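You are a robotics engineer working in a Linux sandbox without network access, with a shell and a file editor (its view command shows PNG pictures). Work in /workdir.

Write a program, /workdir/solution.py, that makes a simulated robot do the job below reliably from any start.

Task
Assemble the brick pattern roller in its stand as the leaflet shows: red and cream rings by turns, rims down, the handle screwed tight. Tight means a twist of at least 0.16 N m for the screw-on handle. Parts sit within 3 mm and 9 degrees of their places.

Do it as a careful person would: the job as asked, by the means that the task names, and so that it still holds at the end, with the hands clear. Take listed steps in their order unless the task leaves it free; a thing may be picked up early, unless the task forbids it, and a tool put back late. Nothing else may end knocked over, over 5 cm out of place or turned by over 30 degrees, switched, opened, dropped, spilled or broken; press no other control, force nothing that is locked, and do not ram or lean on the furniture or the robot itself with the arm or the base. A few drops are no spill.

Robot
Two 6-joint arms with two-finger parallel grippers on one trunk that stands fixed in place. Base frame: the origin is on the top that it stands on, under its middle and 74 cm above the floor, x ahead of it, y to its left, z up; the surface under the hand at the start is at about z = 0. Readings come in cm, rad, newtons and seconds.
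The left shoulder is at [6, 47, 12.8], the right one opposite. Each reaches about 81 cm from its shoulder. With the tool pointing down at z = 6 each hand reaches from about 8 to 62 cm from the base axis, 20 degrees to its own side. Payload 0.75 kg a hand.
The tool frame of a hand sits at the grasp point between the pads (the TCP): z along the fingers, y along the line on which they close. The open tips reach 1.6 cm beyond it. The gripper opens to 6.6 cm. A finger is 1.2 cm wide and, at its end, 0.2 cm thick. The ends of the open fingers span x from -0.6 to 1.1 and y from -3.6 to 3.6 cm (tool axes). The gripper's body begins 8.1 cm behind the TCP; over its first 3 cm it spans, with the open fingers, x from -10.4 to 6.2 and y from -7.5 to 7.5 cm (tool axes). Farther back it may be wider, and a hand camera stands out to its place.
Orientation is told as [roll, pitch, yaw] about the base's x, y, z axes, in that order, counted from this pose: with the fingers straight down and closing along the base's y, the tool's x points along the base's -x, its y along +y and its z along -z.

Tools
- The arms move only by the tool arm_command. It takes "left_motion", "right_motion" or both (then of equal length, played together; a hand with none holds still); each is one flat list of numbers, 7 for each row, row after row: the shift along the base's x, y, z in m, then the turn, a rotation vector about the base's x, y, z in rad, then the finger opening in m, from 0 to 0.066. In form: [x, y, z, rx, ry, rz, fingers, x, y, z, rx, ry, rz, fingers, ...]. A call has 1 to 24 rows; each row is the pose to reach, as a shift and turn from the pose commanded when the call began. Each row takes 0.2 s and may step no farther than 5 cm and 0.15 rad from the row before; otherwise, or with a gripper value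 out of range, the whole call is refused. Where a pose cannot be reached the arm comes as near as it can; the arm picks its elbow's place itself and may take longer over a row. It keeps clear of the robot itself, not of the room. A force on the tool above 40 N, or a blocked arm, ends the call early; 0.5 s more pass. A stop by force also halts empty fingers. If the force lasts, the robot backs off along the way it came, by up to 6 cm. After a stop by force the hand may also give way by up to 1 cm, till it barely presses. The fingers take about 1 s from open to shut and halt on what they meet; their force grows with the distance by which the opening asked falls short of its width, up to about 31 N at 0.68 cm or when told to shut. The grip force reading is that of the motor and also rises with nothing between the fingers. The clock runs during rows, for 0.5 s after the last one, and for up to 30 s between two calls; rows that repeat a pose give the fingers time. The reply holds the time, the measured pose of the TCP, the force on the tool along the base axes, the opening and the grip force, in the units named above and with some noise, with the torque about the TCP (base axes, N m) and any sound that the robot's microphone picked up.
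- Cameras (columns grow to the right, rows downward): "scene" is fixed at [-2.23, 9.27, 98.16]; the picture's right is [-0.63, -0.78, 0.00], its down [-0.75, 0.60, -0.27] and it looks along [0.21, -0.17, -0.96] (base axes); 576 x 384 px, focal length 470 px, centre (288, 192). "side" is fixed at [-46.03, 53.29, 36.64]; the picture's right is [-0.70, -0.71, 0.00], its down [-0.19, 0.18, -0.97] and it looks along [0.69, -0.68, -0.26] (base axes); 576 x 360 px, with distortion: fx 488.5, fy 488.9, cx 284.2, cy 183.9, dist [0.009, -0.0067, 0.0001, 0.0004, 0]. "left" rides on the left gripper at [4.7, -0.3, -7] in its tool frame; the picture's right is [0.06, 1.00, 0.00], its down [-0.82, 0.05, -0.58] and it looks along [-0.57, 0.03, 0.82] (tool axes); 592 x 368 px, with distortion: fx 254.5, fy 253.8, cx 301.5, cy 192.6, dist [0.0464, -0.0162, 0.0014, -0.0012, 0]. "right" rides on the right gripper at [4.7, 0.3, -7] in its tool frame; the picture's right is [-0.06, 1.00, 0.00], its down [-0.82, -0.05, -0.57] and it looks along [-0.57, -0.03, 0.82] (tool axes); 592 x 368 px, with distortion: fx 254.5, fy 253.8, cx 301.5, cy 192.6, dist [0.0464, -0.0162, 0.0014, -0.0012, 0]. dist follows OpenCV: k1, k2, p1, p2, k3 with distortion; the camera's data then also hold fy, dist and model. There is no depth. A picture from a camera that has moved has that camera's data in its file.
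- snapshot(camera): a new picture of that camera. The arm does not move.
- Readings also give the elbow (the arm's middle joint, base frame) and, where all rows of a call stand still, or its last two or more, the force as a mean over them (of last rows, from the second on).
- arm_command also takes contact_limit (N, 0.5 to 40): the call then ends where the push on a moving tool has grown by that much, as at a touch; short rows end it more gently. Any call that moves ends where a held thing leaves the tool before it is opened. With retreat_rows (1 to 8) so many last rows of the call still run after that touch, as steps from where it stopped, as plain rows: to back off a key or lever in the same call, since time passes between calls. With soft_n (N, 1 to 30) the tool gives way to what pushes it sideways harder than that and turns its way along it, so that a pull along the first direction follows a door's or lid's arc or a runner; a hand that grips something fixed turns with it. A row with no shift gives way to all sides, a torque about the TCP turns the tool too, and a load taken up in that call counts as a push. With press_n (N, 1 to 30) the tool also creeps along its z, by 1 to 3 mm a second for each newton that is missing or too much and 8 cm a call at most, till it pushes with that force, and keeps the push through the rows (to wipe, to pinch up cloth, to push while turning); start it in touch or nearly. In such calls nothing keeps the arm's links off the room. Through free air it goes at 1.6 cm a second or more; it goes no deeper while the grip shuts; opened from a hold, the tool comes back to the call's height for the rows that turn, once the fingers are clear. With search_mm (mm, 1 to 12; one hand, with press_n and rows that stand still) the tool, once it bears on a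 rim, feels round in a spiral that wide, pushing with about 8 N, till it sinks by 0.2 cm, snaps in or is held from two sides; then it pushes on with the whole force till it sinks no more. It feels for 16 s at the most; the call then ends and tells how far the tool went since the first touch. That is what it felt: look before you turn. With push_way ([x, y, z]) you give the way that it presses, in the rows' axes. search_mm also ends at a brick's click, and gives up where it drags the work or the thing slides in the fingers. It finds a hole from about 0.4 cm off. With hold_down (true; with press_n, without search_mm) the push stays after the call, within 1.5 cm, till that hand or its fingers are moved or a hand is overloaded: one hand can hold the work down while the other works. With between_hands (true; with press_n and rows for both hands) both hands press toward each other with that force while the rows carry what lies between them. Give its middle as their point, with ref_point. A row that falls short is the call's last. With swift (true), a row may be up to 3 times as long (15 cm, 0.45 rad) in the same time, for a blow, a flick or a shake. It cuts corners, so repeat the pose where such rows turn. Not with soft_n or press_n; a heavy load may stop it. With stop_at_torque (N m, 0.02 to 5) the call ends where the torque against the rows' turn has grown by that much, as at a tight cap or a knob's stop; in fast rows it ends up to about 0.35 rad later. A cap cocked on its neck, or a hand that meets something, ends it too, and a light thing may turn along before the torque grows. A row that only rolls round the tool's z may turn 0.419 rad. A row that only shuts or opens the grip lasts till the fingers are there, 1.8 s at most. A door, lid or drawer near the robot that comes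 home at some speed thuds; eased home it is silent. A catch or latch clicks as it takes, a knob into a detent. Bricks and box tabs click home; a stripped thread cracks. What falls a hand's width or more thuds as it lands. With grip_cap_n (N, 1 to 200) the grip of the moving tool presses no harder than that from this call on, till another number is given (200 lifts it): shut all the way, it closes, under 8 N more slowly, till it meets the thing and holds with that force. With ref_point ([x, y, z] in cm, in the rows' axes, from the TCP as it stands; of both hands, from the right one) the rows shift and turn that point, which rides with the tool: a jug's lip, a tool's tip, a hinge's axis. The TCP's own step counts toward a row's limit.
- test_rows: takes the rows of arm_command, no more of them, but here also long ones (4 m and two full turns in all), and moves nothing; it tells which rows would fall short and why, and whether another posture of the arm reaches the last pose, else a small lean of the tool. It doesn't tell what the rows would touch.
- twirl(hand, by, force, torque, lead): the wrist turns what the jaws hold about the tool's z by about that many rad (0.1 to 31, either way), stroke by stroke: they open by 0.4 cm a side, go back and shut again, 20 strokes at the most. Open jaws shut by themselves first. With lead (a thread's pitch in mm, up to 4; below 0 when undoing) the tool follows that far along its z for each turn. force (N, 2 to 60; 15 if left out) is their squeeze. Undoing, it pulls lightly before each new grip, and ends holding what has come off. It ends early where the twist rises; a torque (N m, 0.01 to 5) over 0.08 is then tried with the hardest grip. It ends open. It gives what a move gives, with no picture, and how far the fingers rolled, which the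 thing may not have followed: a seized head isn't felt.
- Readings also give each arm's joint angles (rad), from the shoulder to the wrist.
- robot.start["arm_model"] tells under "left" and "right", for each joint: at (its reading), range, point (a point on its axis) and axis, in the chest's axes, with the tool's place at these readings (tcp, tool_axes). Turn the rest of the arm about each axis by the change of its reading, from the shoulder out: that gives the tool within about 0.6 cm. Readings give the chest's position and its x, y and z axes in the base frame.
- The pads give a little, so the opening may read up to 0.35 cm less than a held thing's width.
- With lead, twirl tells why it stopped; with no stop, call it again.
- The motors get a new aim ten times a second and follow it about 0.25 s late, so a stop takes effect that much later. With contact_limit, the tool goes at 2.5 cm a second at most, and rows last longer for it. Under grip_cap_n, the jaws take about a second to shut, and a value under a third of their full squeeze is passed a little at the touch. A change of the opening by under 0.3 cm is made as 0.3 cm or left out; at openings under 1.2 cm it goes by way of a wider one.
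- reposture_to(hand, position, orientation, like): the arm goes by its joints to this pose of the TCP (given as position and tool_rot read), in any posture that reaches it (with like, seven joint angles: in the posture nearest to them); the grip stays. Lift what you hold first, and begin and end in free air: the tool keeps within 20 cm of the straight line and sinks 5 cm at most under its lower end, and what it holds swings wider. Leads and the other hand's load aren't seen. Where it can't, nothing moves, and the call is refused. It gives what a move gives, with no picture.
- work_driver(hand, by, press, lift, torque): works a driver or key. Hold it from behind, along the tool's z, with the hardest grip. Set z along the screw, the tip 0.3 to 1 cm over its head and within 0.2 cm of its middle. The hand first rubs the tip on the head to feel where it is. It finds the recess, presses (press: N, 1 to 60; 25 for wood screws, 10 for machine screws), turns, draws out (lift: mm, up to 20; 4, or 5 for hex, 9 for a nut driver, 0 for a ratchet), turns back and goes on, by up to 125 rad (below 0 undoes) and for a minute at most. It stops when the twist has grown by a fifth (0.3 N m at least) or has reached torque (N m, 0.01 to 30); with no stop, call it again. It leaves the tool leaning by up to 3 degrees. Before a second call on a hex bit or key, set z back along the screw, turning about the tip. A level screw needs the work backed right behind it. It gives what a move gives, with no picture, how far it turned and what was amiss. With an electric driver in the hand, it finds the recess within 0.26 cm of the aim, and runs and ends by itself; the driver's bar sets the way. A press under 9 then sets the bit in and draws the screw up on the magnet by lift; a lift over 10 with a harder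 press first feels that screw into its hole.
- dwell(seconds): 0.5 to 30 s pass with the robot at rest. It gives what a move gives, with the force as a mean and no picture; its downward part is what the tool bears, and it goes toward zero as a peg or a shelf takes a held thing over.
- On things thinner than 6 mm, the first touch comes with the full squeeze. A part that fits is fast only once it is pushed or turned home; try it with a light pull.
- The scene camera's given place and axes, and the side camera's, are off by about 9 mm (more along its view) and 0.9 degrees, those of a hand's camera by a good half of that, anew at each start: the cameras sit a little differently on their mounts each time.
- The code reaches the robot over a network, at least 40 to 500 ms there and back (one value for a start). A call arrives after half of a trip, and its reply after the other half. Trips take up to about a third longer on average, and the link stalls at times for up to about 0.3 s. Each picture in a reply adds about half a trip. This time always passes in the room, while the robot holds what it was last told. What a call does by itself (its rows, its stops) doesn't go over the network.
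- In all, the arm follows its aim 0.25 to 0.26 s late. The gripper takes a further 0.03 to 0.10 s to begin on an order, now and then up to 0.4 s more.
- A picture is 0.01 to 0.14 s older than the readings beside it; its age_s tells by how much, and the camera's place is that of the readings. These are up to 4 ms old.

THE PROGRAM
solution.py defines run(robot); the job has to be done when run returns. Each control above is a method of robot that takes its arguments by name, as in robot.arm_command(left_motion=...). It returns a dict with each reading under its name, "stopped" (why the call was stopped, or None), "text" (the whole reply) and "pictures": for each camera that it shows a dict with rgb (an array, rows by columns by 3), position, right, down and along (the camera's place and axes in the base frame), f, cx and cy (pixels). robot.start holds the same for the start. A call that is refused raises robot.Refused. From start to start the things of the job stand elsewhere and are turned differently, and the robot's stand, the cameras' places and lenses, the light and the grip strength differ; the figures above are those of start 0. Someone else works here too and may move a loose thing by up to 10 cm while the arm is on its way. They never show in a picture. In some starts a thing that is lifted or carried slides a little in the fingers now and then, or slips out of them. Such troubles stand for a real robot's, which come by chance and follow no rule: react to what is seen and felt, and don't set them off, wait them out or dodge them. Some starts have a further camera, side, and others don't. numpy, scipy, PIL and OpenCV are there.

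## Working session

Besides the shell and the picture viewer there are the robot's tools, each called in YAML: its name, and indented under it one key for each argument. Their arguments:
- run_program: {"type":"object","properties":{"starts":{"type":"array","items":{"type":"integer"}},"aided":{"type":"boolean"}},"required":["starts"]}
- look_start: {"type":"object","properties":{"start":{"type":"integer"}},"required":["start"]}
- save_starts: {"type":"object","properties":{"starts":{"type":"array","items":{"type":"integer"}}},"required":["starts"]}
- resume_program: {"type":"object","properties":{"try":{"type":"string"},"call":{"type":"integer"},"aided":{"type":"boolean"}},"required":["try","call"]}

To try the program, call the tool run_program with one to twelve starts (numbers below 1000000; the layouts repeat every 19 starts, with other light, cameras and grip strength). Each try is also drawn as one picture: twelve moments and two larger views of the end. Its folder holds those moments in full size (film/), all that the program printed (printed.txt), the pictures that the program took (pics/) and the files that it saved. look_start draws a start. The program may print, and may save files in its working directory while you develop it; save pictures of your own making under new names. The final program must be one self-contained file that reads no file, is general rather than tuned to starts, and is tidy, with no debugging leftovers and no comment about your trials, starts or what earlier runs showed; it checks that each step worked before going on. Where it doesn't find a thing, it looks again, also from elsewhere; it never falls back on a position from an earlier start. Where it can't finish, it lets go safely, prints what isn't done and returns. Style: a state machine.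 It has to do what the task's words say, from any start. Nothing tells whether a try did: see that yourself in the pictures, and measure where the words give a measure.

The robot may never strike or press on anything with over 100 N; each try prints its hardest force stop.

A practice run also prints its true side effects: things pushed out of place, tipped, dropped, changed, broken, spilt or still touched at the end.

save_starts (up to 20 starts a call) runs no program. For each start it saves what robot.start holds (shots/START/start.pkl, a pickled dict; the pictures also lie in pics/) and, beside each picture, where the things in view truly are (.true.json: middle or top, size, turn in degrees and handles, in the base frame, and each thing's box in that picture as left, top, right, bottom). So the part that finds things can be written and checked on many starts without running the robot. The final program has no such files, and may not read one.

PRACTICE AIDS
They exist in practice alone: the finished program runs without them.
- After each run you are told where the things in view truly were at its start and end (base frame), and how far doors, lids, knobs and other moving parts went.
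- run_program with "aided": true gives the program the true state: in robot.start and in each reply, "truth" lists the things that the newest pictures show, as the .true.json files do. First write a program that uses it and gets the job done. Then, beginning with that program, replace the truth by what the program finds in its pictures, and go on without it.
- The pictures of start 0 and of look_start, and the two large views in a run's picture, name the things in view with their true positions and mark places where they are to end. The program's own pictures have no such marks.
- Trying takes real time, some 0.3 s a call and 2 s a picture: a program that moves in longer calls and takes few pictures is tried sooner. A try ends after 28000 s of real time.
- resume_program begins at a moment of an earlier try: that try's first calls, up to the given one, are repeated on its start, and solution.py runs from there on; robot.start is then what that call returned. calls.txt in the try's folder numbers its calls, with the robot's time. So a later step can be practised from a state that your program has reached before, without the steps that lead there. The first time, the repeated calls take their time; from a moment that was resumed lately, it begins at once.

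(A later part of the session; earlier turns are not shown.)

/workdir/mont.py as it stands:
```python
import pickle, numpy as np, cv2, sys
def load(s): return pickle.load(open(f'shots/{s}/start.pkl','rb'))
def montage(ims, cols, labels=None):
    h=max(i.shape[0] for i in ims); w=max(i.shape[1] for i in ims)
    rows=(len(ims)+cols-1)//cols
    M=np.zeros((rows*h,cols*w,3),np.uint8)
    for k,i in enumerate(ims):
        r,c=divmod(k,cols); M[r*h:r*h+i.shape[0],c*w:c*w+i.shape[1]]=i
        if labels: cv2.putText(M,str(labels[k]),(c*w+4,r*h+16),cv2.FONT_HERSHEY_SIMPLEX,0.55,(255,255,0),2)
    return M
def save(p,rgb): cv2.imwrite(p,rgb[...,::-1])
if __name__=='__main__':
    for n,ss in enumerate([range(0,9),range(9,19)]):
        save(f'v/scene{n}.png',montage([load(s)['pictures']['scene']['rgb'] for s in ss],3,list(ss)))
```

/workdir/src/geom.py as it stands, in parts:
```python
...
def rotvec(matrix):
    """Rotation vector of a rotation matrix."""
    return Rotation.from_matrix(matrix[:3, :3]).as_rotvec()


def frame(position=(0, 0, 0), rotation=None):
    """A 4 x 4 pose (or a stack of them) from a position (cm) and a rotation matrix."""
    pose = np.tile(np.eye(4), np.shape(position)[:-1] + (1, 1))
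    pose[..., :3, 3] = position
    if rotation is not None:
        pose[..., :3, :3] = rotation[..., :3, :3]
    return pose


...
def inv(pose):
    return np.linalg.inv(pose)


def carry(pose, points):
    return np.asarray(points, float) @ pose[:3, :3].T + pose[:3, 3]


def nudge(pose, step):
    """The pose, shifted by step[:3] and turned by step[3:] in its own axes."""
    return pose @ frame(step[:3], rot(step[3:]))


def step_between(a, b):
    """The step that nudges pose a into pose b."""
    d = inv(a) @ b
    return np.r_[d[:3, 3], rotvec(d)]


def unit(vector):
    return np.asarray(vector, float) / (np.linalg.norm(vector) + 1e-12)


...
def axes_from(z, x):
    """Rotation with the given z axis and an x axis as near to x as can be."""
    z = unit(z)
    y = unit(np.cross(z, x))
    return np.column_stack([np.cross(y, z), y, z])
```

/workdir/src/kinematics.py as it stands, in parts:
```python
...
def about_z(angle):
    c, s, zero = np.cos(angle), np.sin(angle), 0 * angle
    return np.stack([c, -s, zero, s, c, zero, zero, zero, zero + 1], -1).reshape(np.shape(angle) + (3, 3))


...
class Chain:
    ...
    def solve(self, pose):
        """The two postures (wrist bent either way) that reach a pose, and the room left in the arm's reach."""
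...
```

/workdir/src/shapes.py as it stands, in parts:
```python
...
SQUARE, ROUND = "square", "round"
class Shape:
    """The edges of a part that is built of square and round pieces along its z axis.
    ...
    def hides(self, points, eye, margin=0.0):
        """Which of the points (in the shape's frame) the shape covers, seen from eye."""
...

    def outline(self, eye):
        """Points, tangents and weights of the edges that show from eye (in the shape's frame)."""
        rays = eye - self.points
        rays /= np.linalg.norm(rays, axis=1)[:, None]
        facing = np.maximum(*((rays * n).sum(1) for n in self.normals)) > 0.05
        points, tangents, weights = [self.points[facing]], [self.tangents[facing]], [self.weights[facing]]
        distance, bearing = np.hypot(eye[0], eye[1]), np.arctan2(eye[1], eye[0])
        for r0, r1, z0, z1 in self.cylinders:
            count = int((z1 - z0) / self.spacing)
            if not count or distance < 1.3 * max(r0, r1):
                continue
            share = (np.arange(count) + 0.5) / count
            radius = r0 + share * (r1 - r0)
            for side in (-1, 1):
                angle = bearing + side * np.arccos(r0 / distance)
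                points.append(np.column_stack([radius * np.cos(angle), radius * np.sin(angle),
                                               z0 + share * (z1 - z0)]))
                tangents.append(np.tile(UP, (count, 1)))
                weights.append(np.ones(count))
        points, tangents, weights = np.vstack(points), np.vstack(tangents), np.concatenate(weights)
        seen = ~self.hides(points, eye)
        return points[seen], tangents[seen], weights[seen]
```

```bash
cd /workdir
cat > src/vision.py <<'EOF'
from shapes import *

WOOD, RED, CREAM, GREEN, BLACK, STEEL, WHITE = range(7)
CHANCE = np.random.default_rng(0)


def ramp(value, low, high):
    return np.clip((value - low) / (high - low), 0, 1)


class Picture:
    """A camera picture with its pose in the base frame and a map of how well each pixel suits each colour."""

    def __init__(self, data):
        rgb = data["rgb"].astype(np.float32)
        self.rgb = data["rgb"]  # DEV
        self.size = np.array(rgb.shape[1::-1])
        self.focal, self.centre = np.array([data["f"], data.get("fy", data["f"])]), np.array([data["cx"], data["cy"]])
        self.distortion = data.get("dist", np.zeros(5))
        self.pose = frame(data["position"], axes_from(data["along"], data["right"]))
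        self.tone = cv2.GaussianBlur((rgb / 255) ** 0.7, (0, 0), 0.7)
        self.grain = max(0.003, np.median(np.linalg.norm(self.tone[:, 2:] - self.tone[:, :-2], axis=2)) * 0.6)
        self.free = np.pad(np.ones(np.array(rgb.shape[:2]) - 8, np.uint8), 4)
        red, green, blue = np.moveaxis(np.log(cv2.GaussianBlur(rgb, (0, 0), 0.9) + 6), 2, 0)
        redness, warmth = red - green, red - blue
        light = np.maximum(red, green) - np.percentile(green, 85)
        self.colours = np.stack([
            ramp(warmth, 0.4, 0.55) * ramp(redness, 0.9, 0.7) * ramp(redness, 0.0, 0.1),
            ramp(redness, 0.6, 0.9),
            ramp(light, -0.8, -0.4) * ramp(warmth, 0.65, 0.5) * ramp(warmth, 0.0, 0.1),
            ramp(green - blue, 0.08, 0.17) * ramp(redness, 0.12, 0.03) * ramp(light, -0.25, -0.55),
            ramp(light, -0.7, -1.1) * ramp(np.abs(warmth), 0.55, 0.35) * ramp(2 * green - red - blue, 0.4, 0.25),
            ramp(np.abs(warmth), 0.6, 0.4) * ramp(light, -2.0, -1.6),
            ramp(light, -0.8, -0.4) * ramp(np.abs(warmth), 0.4, 0.25) * ramp(redness, -0.1, -0.03)], -1)

    def project(self, points):
        """Pixels of points given in the camera's frame."""
        depth = np.maximum(points[..., 2], 1e-3)
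        x, y = np.clip(points[..., 0] / depth, -1.7, 1.7), np.clip(points[..., 1] / depth, -1.7, 1.7)
        k1, k2, p1, p2, k3 = self.distortion
        r = x * x + y * y
        gain = 1 + r * (k1 + r * (k2 + r * k3)) + 2 * (p1 * y + p2 * x)
        return np.stack([x * gain + p2 * r, y * gain + p1 * r], -1) * self.focal + self.centre

    def index(self, pixels):
        column, row = np.moveaxis(np.clip(pixels + 0.5, 0, self.size - 1).astype(int), -1, 0)
        return row, column

    def block(self, points, margin):
        """Leave out the pixels behind the hull of some points of the base frame."""
        hull = cv2.convexHull(self.project(carry(inv(self.pose), points)).round().astype(np.int32))
        cv2.fillConvexPoly(self.free, hull, 0)
        cv2.polylines(self.free, [hull], True, 0, 2 * margin + 1)

    def nearest_edges(self, pixels, normals, reach):
        """How far along each normal the likeliest edge lies (px), and how clear it is (0 to 1)."""
        offsets = np.arange(-reach - 1, reach + 1.01, 0.5)
        line = pixels[:, None] + offsets[None, :, None] * normals[:, None]
        beside = (normals[:, ::-1] * (-1, 1))[:, None]
        profile = sum(cv2.remap(self.tone, (line + k * beside).astype(np.float32), None, cv2.INTER_LINEAR,
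                                borderMode=cv2.BORDER_REPLICATE) for k in (-1, 0, 1)) / 3
        slope = np.linalg.norm(profile[:, 2:] - profile[:, :-2], axis=2)
        inner, offsets = slope[:, 1:-1], offsets[2:-2]
        peaks = (inner >= slope[:, :-2]) & (inner > slope[:, 2:])
        merit = peaks * inner / (inner + 4 * self.grain) * np.exp(-0.5 * (offsets / (0.6 * reach)) ** 2)
        best, rows = merit.argmax(1), np.arange(len(pixels))
        before, top, after = (slope[rows, best + k] for k in range(3))
        shift = 0.25 * (before - after) / np.minimum(before - 2 * top + after, -1e-9)
        clear = (merit[rows, best] > 0) * top ** 2 / (top ** 2 + (3 * self.grain) ** 2)
        return offsets[best] + np.clip(shift, -0.25, 0.25), clear


class Pattern:
    """A rough outline for searching: spots where a colour on the inside meets something else on the outside.

    A row holds a point, the outline's direction there, how far the outline bulges out from the point, how
    deep the colour goes in, and the colour.
    """

    def __init__(self, *rows):
        self.rows = np.vstack(rows)

    def placed(self, pose):
        return np.hstack([carry(pose, self.rows[:, :3]), self.rows[:, 3:6] @ pose[:3, :3].T, self.rows[:, 6:]])

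    def score(self, pictures, poses, gap):
        """How well (0 to 1) the pictures show the pattern at each pose, sampled gap cm to both sides of it."""
        bulge, depth, colour = self.rows[:, 6:7], self.rows[:, 7:8], self.rows[:, 8].astype(int)
        total, count = np.zeros(len(poses)), np.zeros(len(poses))
        for picture in pictures:
            for start in range(0, len(poses), 2000):
                part = slice(start, start + 2000)
                local = inv(picture.pose) @ poses[part]
                turn = np.swapaxes(local[:, :3, :3], 1, 2)
                points = self.rows[:, :3] @ turn + local[:, None, :3, 3]
                outward = np.cross(points, self.rows[:, 3:6] @ turn)
                outward /= np.linalg.norm(outward, axis=2, keepdims=True)
                inside = picture.index(picture.project(points + outward * (bulge - np.minimum(gap, depth))))
                outside = picture.index(picture.project(points + outward * (bulge + gap)))
                seen = picture.free[inside] & picture.free[outside]
                contrast = ((picture.tone[inside] - picture.tone[outside]) ** 2).sum(2)
                total[part] += (seen * picture.colours[inside + (colour,)] * contrast / (contrast + 0.012)).sum(1)
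                count[part] += seen.sum(1)
        return total / (count + 0.2 * len(self.rows))

    def polish(self, pictures, pose, spread, gaps, tries=300):
        """The best pose near a guess, by drawing ever closer round the best of many tries; with its score."""
        middle, scatter = np.zeros(6), np.diag(np.square(spread))
        for gap in gaps:
            steps = CHANCE.multivariate_normal(middle, scatter, tries)
            scores = self.score(pictures, pose @ frame(steps[:, :3], Rotation.from_rotvec(steps[:, 3:]).as_matrix()), gap)
            best = steps[np.argsort(-scores)[:max(12, tries // 25)]]
            middle, scatter = best.mean(0), np.cov(best.T) + 0.1 * scatter
        pose = nudge(pose, middle)
        return pose, self.score(pictures, pose[None], gaps[-1])[0]


def loop_rows(radius, z, bulge, depth, colour, count, way=1):
    angle = np.linspace(0, 2 * np.pi, count, endpoint=False)
    return [(radius * c, radius * s, z, -way * s, way * c, 0, bulge, depth, colour)
            for c, s in zip(np.cos(angle), np.sin(angle))]


def line_rows(a, b, bulge, depth, colour, count):
    a, b = np.array(a, float), np.array(b, float)
    return [(*(a + (b - a) * (k + 0.5) / count), *unit(b - a), bulge, depth, colour) for k in range(count)]


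def rod_rows(z0, z1, half, colour, count):
    return sum((line_rows((0, 0, a), (0, 0, b), half, 0.8 * half, colour, count) for a, b in ((z0, z1), (z1, z0))), [])


def plate_rows(half_x, half_y, z, bulge, depth, colour, count):
    corners = [(half_x, -half_y, z), (half_x, half_y, z), (-half_x, half_y, z), (-half_x, -half_y, z)]
    return sum((line_rows(corners[k - 1], corners[k], bulge, depth, colour, count) for k in range(4)), [])


def edge_terms(picture, shape, pose, reach, others):
    """For a shape's visible edges: how a step of its pose moves them (px), how far off they are, how clear
    they are and how much they count."""
    local = inv(picture.pose) @ pose
    points, tangents, weights = shape.outline(inv(local)[:3, 3])
    near = carry(local, points)
    pixels = picture.project(near)
    seen = (picture.free[picture.index(pixels)] > 0) & (near[:, 2] > 2)
    for other, place in others:
        seen &= ~other.hides(carry(inv(place) @ pose, points), (inv(place) @ picture.pose)[:3, 3], 0.08)
    if not seen.any():
        return np.zeros((0, 9))
    points, tangents, weights, near, pixels = (a[seen] for a in (points, tangents, weights, near, pixels))
    slopes = np.stack([picture.project(near + 1e-3 * axis) - pixels for axis in local[:3, :3].T], -1) / 1e-3
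    along = (slopes @ tangents[..., None])[..., 0]
    length = np.linalg.norm(along, axis=1) + 1e-9
    normals = along[:, ::-1] * (1, -1) / length[:, None]
    offsets, clear = picture.nearest_edges(pixels, normals, reach)
    pull = (normals[:, None] @ slopes)[:, 0]
    picture.drawn = pixels  # DEV
    return np.column_stack([pull, np.cross(points, pull), offsets, clear,
                            weights * np.minimum(1, length * shape.spacing / 3)])


def fit(pictures, shape, guess, spread, others=(), reaches=(6, 4, 3, 2, 2)):
    """Pull a shape's edges onto those in the pictures, from a guess that is good to about spread (cm, rad).

    Gives the pose, the share of its edges that the pictures bear out, and its information matrix.
    """
    pose, prior = guess, np.diag(1 / np.square(spread))
    for reach in reaches:
        terms = np.vstack([edge_terms(picture, shape, pose, reach, others) for picture in pictures])
        pull, offsets, clear, weights = terms[:, :6], terms[:, 6], terms[:, 7], terms[:, 8]
        step, back = np.zeros(6), step_between(pose, guess)
        for _ in range(4):
            trust = weights * clear / (1 + (3 * (offsets - pull @ step) / reach) ** 2)
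            information = pull.T @ (pull * trust[:, None]) + prior
            step = np.linalg.solve(information, pull.T @ (trust * offsets) + prior @ back)
        pose = nudge(pose, step)
    borne = weights * clear * np.exp(-0.5 * ((offsets - pull @ step) / 0.8) ** 2)
    return pose, borne.sum() / (weights.sum() + 3), information
EOF
python - <<'EOF'
s=open('/workdir/src/geom.py').read()
s=s.replace('''    return Rotation.from_matrix(matrix[:3, :3]).as_rotvec()''','''    return Rotation.from_matrix(matrix[..., :3, :3]).as_rotvec()''')
open('/workdir/src/geom.py','w').write(s)
EOF
python - <<'EOF'
import sys; sys.path.insert(0,'/workdir')
from mont import *
import json
ims=[]
for s,c in((1,'side'),(134,'right'),(120,'right'),(122,'side'),(125,'side'),(137,'side')):
    d=load(s); 
    if c in d['pictures']: ims.append(d['pictures'][c]['rgb'])
save('/workdir/v/a.png',montage(ims,3))
for s in range(19):
    th={t['name']:t for t in json.load(open(f'shots/{s}/pics/000_scene.true.json'))['things']}
    print(s,[(th[n]['centre'],th[n]['yaw'],th[n]['tilt']) if n in th else None for n in('roller stand','roller axle','roller leaflet','axle parts board')])
EOF
```

```text
0 [([17.3, -2.1, 2.5], -89.0, 0), ([25.5, -27.5, 8.3], -90.0, 0), ([46.6, -9.7, 13.3], -89.0, 0), ([19.5, -23.5, 1.9], -90.0, 0)]
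1 [([17.5, -2.0, 2.5], -97.0, 0), ([43.8, -21.1, 1.4], -73.0, 94), ([48.6, 1.3, 13.3], -90.0, 0), ([19.5, -23.5, 1.9], -90.0, 0)]
2 [([28.5, -9.1, 2.5], -82.0, 0), ([35.5, -32.5, 8.3], -90.0, 0), ([57.1, -10.6, 13.3], -86.0, 0), ([29.5, -28.5, 1.9], -90.0, 0)]
3 [([14.4, 3.8, 2.5], -88.0, 0), ([20.5, -22.5, 8.3], -90.0, 0), None, ([14.5, -18.5, 1.9], -90.0, 0)]
4 [([21.4, -8.2, 2.5], -79.0, 0), ([44.5, -22.2, 5.7], -175.0, 48), ([53.7, -5.8, 13.3], -89.0, 0), ([24.5, -28.5, 1.9], -90.0, 0)]
5 [([22.1, -2.8, 2.5], -96.0, 0), ([43.6, -17.9, 5.8], 0.0, 47), ([53.5, -5.8, 13.3], -91.0, 0), ([24.5, -23.5, 1.9], -90.0, 0)]
6 [([17.4, -5.5, 2.5], -90.0, 0), ([39.0, -18.1, 6.1], 88.0, 43), ([47.7, -3.5, 13.3], -90.0, 0), ([19.5, -23.5, 1.9], -90.0, 0)]
7 [([22.2, 3.0, 2.5], -83.0, 0), ([37.1, -24.8, 8.1], 13.0, 0), ([52.1, -2.4, 13.3], -90.0, 0), ([24.5, -18.5, 1.9], -90.0, 0)]
8 [([21.6, -2.1, 2.5], -88.0, 0), ([49.3, -33.4, 1.3], -85.0, 96), ([52.4, -0.6, 13.3], -91.0, 0), ([24.5, -23.5, 1.9], -90.0, 0)]
9 [([27.1, -4.0, 2.5], -94.0, 0), ([35.5, -27.5, 8.3], -90.0, 0), ([58.3, -3.0, 13.3], -90.0, 0), ([29.5, -23.5, 1.9], -90.0, 0)]
10 [([16.6, 0.9, 2.5], -98.0, 0), ([24.8, -23.2, 8.3], -92.0, 0), ([47.0, -4.7, 13.3], -88.0, 0), ([19.0, -19.0, 1.9], -92.0, 0)]
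11 [([17.5, -3.8, 2.5], -76.0, 0), ([43.1, -32.5, 1.4], -98.0, 94), ([48.0, -2.9, 13.3], -91.0, 0), ([19.5, -23.5, 1.9], -90.0, 0)]
12 [([23.0, -9.5, 2.5], -80.0, 0), ([43.8, -29.1, 5.5], 177.0, 50), ([52.4, -7.9, 13.3], -86.0, 0), ([24.5, -28.5, 1.9], -90.0, 0)]
13 [([18.2, -4.8, 2.5], -92.0, 0), ([44.1, -30.4, 1.3], -79.0, 96), ([48.5, -4.7, 13.3], -89.0, 0), ([19.5, -23.5, 1.9], -90.0, 0)]
14 [([16.1, -3.1, 2.5], -99.0, 0), ([24.9, -27.9, 8.3], -88.0, 0), ([47.5, -4.1, 13.3], -89.0, 0), ([18.8, -24.1, 1.9], -88.0, 0)]
15 [([15.6, -0.6, 2.5], -92.0, 0), ([38.4, -19.6, 5.8], -87.0, 46), ([47.4, 0.3, 13.3], -89.0, 0), ([18.9, -19.0, 1.9], -88.0, 0)]
16 [([15.6, 2.0, 2.5], -83.0, 0), ([32.9, -38.9, 1.3], 2.0, 96), ([46.5, 6.8, 13.3], -93.0, 0), ([19.5, -18.5, 1.9], -90.0, 0)]
17 [([17.4, -4.2, 2.5], -95.0, 0), ([38.6, -19.4, 6.1], -2.0, 43), ([47.6, -9.3, 13.3], -91.0, 0), ([19.5, -23.5, 1.9], -90.0, 0)]
18 [([16.7, 2.2, 2.5], -89.0, 0), ([25.5, -22.5, 8.3], -90.0, 0), ([47.9, 0.0, 13.3], -88.0, 0), ([19.5, -18.5, 1.9], -90.0, 0)]
```

View /workdir/v/a.png

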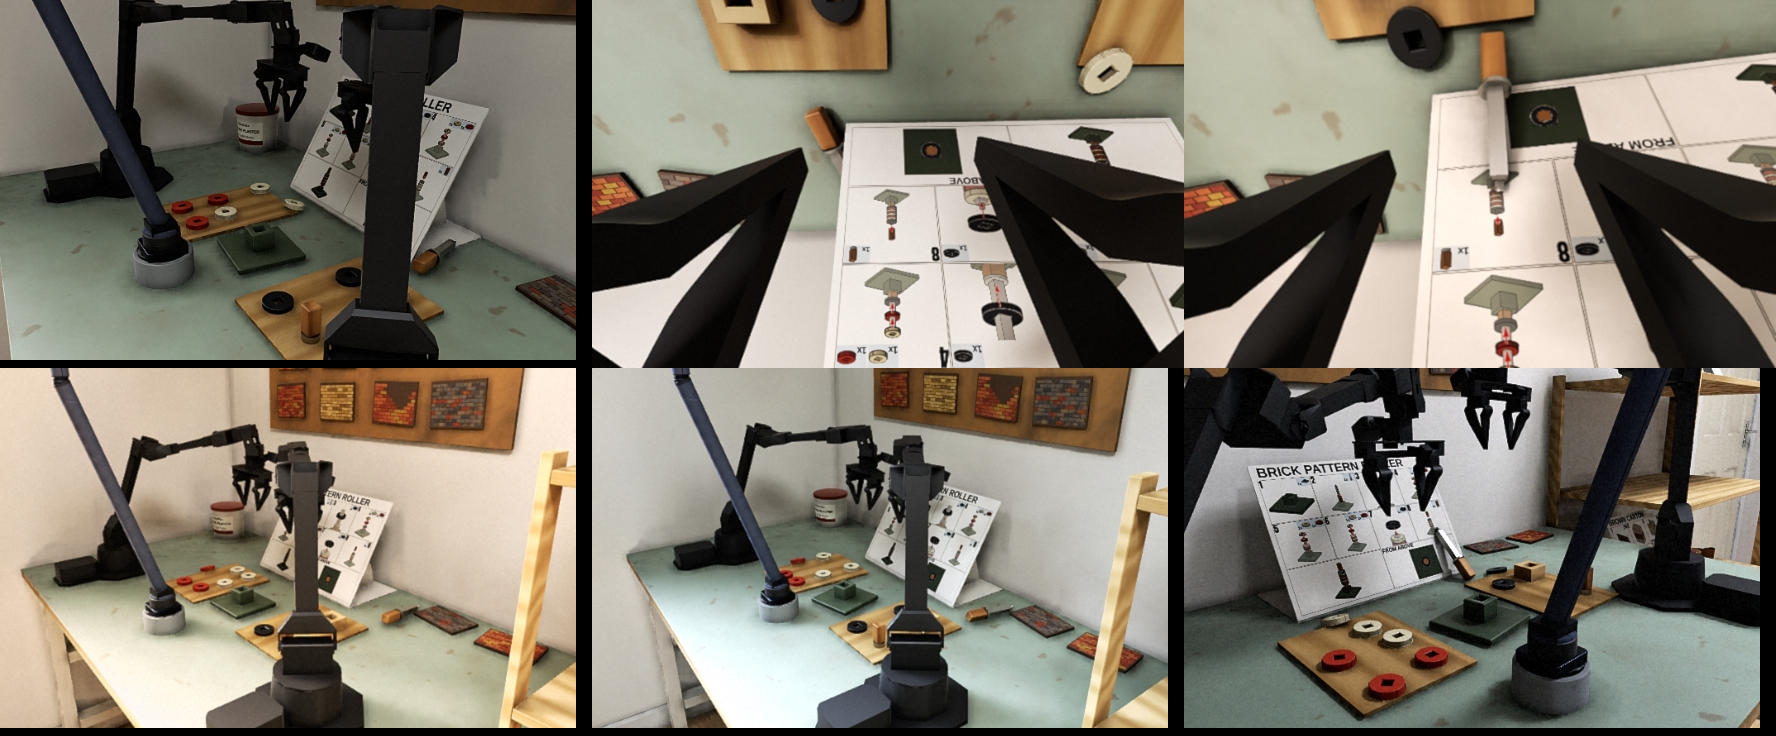

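```bash
cd /workdir && python - <<'EOF'
s=open('src/shapes.py').read()
s=s.replace('''    def outline(self, eye):''','''    def distance(self, points):
        """How far each point (in the shape's frame) lies outside the shape."""
        result = np.full(points.shape[:-1], np.inf)
        x, y, z = np.abs(points[..., 0]), np.abs(points[..., 1]), points[..., 2]
        for kind, half, z0, z1 in self.solids:
            gaps = [x - half * self.stretch[0], y - half] if kind == SQUARE else [np.hypot(x, y) - half]
            gaps = np.array(gaps + [np.maximum(z0 - z, z - z1)])
            result = np.minimum(result, np.linalg.norm(np.maximum(gaps, 0), axis=0) + np.minimum(gaps.max(0), 0))
        return result

    def outline(self, eye):''')
open('src/shapes.py','w').write(s)
EOF
cat > src/kinds.py <<'EOF'
from vision import *


class Kind:
    """What a sort of thing looks like. Its frame has z along its axis, from its foot; sizes are in cm."""

    def __init__(self, name, height, radius, shape, *pattern):
        self.name, self.height, self.radius, self.shape, self.pattern = name, height, radius, shape, Pattern(*pattern)


def washer(name, colour, height, radius, rim):
    side = [(0, 0), (rim, 0), (rim, 0.12, 0), (radius, 0.12, 0)] if rim > radius else [(0, 0), (radius, 0)]
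    shape = Shape([(ROUND, side + [(radius, height), (0, height)]),
                   (SQUARE, [(1.2, height), (0.81, height), (0.73, height - 0.015, 0)])])
    return Kind(name, height, rim, shape, loop_rows(radius - height / 2, height / 2, 0.57 * height, 0.6, colour, 12),
                loop_rows(0.9, height, 0, 0.5, colour, 4, -1))


RED_RING = washer("red ring", RED, 1.1, 2.27, 2.37)
CREAM_RING = washer("cream ring", CREAM, 1.1, 2.27, 2.37)
DISC = washer("end disc", BLACK, 0.9, 2.41, 2.41)
WASHERS = (RED_RING, CREAM_RING, DISC)

SOCKET_FLOOR, SOCKET_TOP, BOARD_TOP = 1.0, 5.0, 0.8
COLLAR_TOP, SHAFT_TOP, STUD_FOOT = 5.5, 13.5, 13.75

STAND = Kind("stand", SOCKET_TOP, 9.2, Shape([(SQUARE, [
    (0, 0), (6.5, 0, 0.3), (6.5, 1.1), (2.03, 1.1, 0.3), (2.03, SOCKET_TOP), (1.28, SOCKET_TOP),
    (1.1, SOCKET_TOP - 0.015, 0)])], 0.3),
    plate_rows(5.95, 5.95, 0.55, 0.6, 2.0, GREEN, 6))
AXLE = Kind("axle", 14.6, 1.5, Shape([
    (SQUARE, [(0, 0), (1.05, 0), (1.05, 5.0, 0)]),
    (ROUND, [(0, 5.0), (1.5, 5.0), (1.5, COLLAR_TOP), (0, COLLAR_TOP)]),
    (SQUARE, [(0, COLLAR_TOP), (0.7, COLLAR_TOP, 0), (0.7, SHAFT_TOP), (0.48, STUD_FOOT), (0, STUD_FOOT)]),
    (ROUND, [(0, STUD_FOOT), (0.38, STUD_FOOT, 0), (0.38, 14.6), (0, 14.6)])]),
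    rod_rows(0.0, 5.0, 1.15, WOOD, 4), rod_rows(5.5, 13.6, 0.8, STEEL, 6))
HANDLE = Kind("handle", 5.5, 1.42, Shape([
    (ROUND, [(0, 0), (1.3, 0), (1.3, 1.02), (0, 1.02)]),
    (SQUARE, [(0, 1.02), (1.0, 1.02), (1.0, 5.5), (0, 5.5)])]),
    rod_rows(1.2, 5.5, 1.15, WOOD, 3), rod_rows(0.0, 1.0, 1.3, STEEL, 1), loop_rows(0.4, 5.0, 0.8, 0.8, WOOD, 4))
BOARD = Kind("board", BOARD_TOP, 16.1, Shape([(SQUARE, [(0, 0), (9.5, 0, 0.3), (9.5, BOARD_TOP), (0, BOARD_TOP)])],
                                             0.4, 26 / 19),
             plate_rows(12.6, 9.1, 0.4, 0.45, 2.5, WOOD, 8))
HOLDER = Kind("holder", 3.8, 3.3, Shape([(SQUARE, [(0, BOARD_TOP), (2.29, BOARD_TOP), (2.29, 3.8), (0, 3.8)])], 0.3),
              rod_rows(BOARD_TOP, 3.8, 2.5, WOOD, 2))
HOLDER_ON_BOARD = frame((6, -4, 0))
LEAFLET = Kind("leaflet", 0.0, 26.0, Shape([(SQUARE, [(0, -0.6), (15.2, -0.6, 0), (15.2, 0), (0, 0)])], 0.5, 21 / 15.2),
               plate_rows(21, 15.2, 0, 0, 0.7, WHITE, 10))
LEAFLET_ON_TABLE = frame((7.6, 0, 13.3), axes_from((-0.866, 0, 0.5), (0, -1, 0)))
EOF
cat > t_scene.py <<'EOF'
import sys; sys.path.insert(0,'/workdir/src')
from kinds import *
from mont import *
import json,os,time
np.set_printoptions(precision=2,suppress=True,linewidth=170)
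def grid(xs,ys,zs,yaws):
    x,y,z,a=[v.ravel() for v in np.meshgrid(xs,ys,zs,yaws)]
    from kinematics import about_z
    return frame(np.column_stack([x,y,z]),about_z(a))
def best(pics,kind,poses,gap,n,apart):
    sc=kind.pattern.score(pics,poses,gap); out=[]
    for i in range(n):
        k=sc.argmax(); out.append((poses[k],sc[k])); sc[np.linalg.norm(poses[:,:2,3]-poses[k,:2,3],axis=1)<apart]=-1
    return out
if __name__=='__main__':
  for s in sorted(int(x) for x in os.listdir('shots')):
    d=load(s); p=Picture(d['pictures']['scene']); th=json.load(open(f'shots/{s}/pics/000_scene.true.json'))['things']; t0=time.time(); line=f'{s}'
    for kind,n,name,poses,gap,ap in((BOARD,3,'board',grid(np.arange(5,50,2),np.arange(-44,45,2),[0],np.radians(np.arange(-90,90,10))),1.6,15),
        (STAND,2,'stand',grid(np.arange(5,50,1.5),np.arange(-35,36,1.5),[0],np.radians(np.arange(0,90,15))),1.3,9),
        (LEAFLET,2,'leaflet',grid(np.arange(25,62,1),np.arange(-30,31,1),[0],np.radians(np.arange(-15,16,3)))@LEAFLET_ON_TABLE,1.2,6)):
        line+=' | '+name
        for T,sc in best([p],kind,poses,gap,n,ap):
            c=[np.array(t['centre'])[:2]+((-2.05,0) if name=='leaflet' else 0) for t in th if name in t['name']]
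            line+=' %.2f(%.0f)'%(sc,min([np.linalg.norm(T[:2,3]-x) for x in c]+[99]))
    print(line,'%.1f'%(time.time()-t0))
EOF
python t_scene.py
```

```text
0 | board 0.68(1) 0.64(1) 0.32(20) | stand 0.73(1) 0.43(14) | leaflet 0.57(0) 0.50(8) 0.4
1 | board 0.68(1) 0.67(1) 0.31(15) | stand 0.69(0) 0.50(15) | leaflet 0.52(1) 0.41(12) 0.3
2 | board 0.69(1) 0.49(2) 0.38(14) | stand 0.70(1) 0.41(10) | leaflet 0.46(1) 0.41(11) 0.3
3 | board 0.67(1) 0.64(3) 0.27(20) | stand 0.60(2) 0.47(46) | leaflet 0.76(99) 0.46(99) 0.4
4 | board 0.70(2) 0.68(2) 0.35(17) | stand 0.71(0) 0.38(25) | leaflet 0.54(0) 0.45(14) 0.4
5 | board 0.65(3) 0.43(3) 0.34(18) | stand 0.62(2) 0.52(13) | leaflet 0.54(2) 0.45(11) 0.4
6 | board 0.69(2) 0.57(4) 0.40(16) | stand 0.59(2) 0.31(9) | leaflet 0.36(16) 0.32(2) 0.4
7 | board 0.68(1) 0.62(1) 0.33(20) | stand 0.70(1) 0.31(30) | leaflet 0.47(2) 0.43(11) 0.3
8 | board 0.68(4) 0.52(4) 0.35(18) | stand 0.74(4) 0.36(15) | leaflet 0.56(3) 0.42(8) 0.3
9 | board 0.62(1) 0.52(2) 0.32(20) | stand 0.74(1) 0.45(11) | leaflet 0.64(1) 0.48(6) 0.3
10 | board 0.67(2) 0.66(1) 0.40(16) | stand 0.73(3) 0.47(11) | leaflet 0.58(2) 0.43(29) 0.3
11 | board 0.67(2) 0.60(1) 0.31(18) | stand 0.72(1) 0.45(17) | leaflet 0.49(3) 0.40(15) 0.3
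12 | board 0.69(2) 0.62(2) 0.30(19) | stand 0.66(2) 0.53(14) | leaflet 0.43(7) 0.42(9) 0.3
13 | board 0.64(1) 0.56(1) 0.30(20) | stand 0.73(1) 0.39(48) | leaflet 0.42(1) 0.41(9) 0.3
14 | board 0.69(0) 0.66(1) 0.35(15) | stand 0.74(1) 0.35(15) | leaflet 0.47(1) 0.39(8) 0.3
15 | board 0.68(1) 0.54(1) 0.28(16) | stand 0.73(0) 0.41(25) | leaflet 0.64(1) 0.41(8) 0.3
16 | board 0.70(1) 0.56(3) 0.34(20) | stand 0.73(1) 0.37(16) | leaflet 0.45(2) 0.45(8) 0.3
17 | board 0.67(1) 0.64(2) 0.33(16) | stand 0.71(1) 0.41(9) | leaflet 0.49(25) 0.44(1) 0.3
18 | board 0.70(2) 0.59(2) 0.30(16) | stand 0.74(1) 0.40(40) | leaflet 0.59(2) 0.46(22) 0.3
119 | board 0.66(3) 0.61(3) 0.33(20) | stand 0.70(1) 0.53(35) | leaflet 0.50(1) 0.42(19) 0.4
120 | board 0.68(3) 0.49(3) 0.30(15) | stand 0.74(3) 0.45(41) | leaflet 0.45(2) 0.43(15) 0.4
121 | board 0.67(1) 0.61(1) 0.28(17) | stand 0.71(1) 0.38(33) | leaflet 0.52(1) 0.43(8) 0.4
122 | board 0.65(2) 0.60(4) 0.35(19) | stand 0.74(2) 0.50(14) | leaflet 0.45(18) 0.43(16) 0.4
123 | board 0.62(2) 0.57(2) 0.33(16) | stand 0.66(2) 0.42(17) | leaflet 0.47(8) 0.43(11) 0.4
124 | board 0.65(1) 0.57(1) 0.30(20) | stand 0.74(1) 0.51(38) | leaflet 0.64(1) 0.44(34) 0.4
125 | board 0.57(2) 0.29(19) 0.29(2) | stand 0.65(2) 0.31(46) | leaflet 0.53(1) 0.41(19) 0.4
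126 | board 0.58(2) 0.42(2) 0.27(21) | stand 0.69(0) 0.65(14) | leaflet 0.51(1) 0.42(18) 0.4
127 | board 0.65(2) 0.62(1) 0.30(18) | stand 0.72(0) 0.35(14) | leaflet 0.47(1) 0.45(22) 0.3
128 | board 0.71(2) 0.63(2) 0.32(14) | stand 0.73(1) 0.45(17) | leaflet 0.46(14) 0.45(13) 0.4
129 | board 0.68(1) 0.53(2) 0.30(15) | stand 0.71(0) 0.47(25) | leaflet 0.57(0) 0.40(8) 0.4
130 | board 0.69(1) 0.58(3) 0.32(20) | stand 0.71(1) 0.34(27) | leaflet 0.59(1) 0.46(10) 0.4
131 | board 0.66(4) 0.66(4) 0.35(20) | stand 0.73(3) 0.40(17) | leaflet 0.51(13) 0.50(3) 0.4
132 | board 0.65(1) 0.56(1) 0.31(20) | stand 0.76(0) 0.33(34) | leaflet 0.68(1) 0.46(7) 0.4
133 | board 0.70(2) 0.65(2) 0.27(20) | stand 0.70(1) 0.24(9) | leaflet 0.51(1) 0.41(18) 0.4
134 | board 0.69(2) 0.65(2) 0.30(18) | stand 0.76(3) 0.34(20) | leaflet 0.45(9) 0.43(3) 0.4
135 | board 0.69(2) 0.60(2) 0.30(16) | stand 0.71(1) 0.51(13) | leaflet 0.48(1) 0.40(21) 0.4
136 | board 0.67(3) 0.64(3) 0.29(19) | stand 0.64(3) 0.50(12) | leaflet 0.77(3) 0.50(8) 0.4
137 | board 0.69(1) 0.63(1) 0.30(20) | stand 0.73(2) 0.24(9) | leaflet 0.49(5) 0.46(1) 0.4
138 | board 0.70(2) 0.62(2) 0.35(20) | stand 0.75(1) 0.44(15) | leaflet 0.35(7) 0.35(1) 0.4
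```

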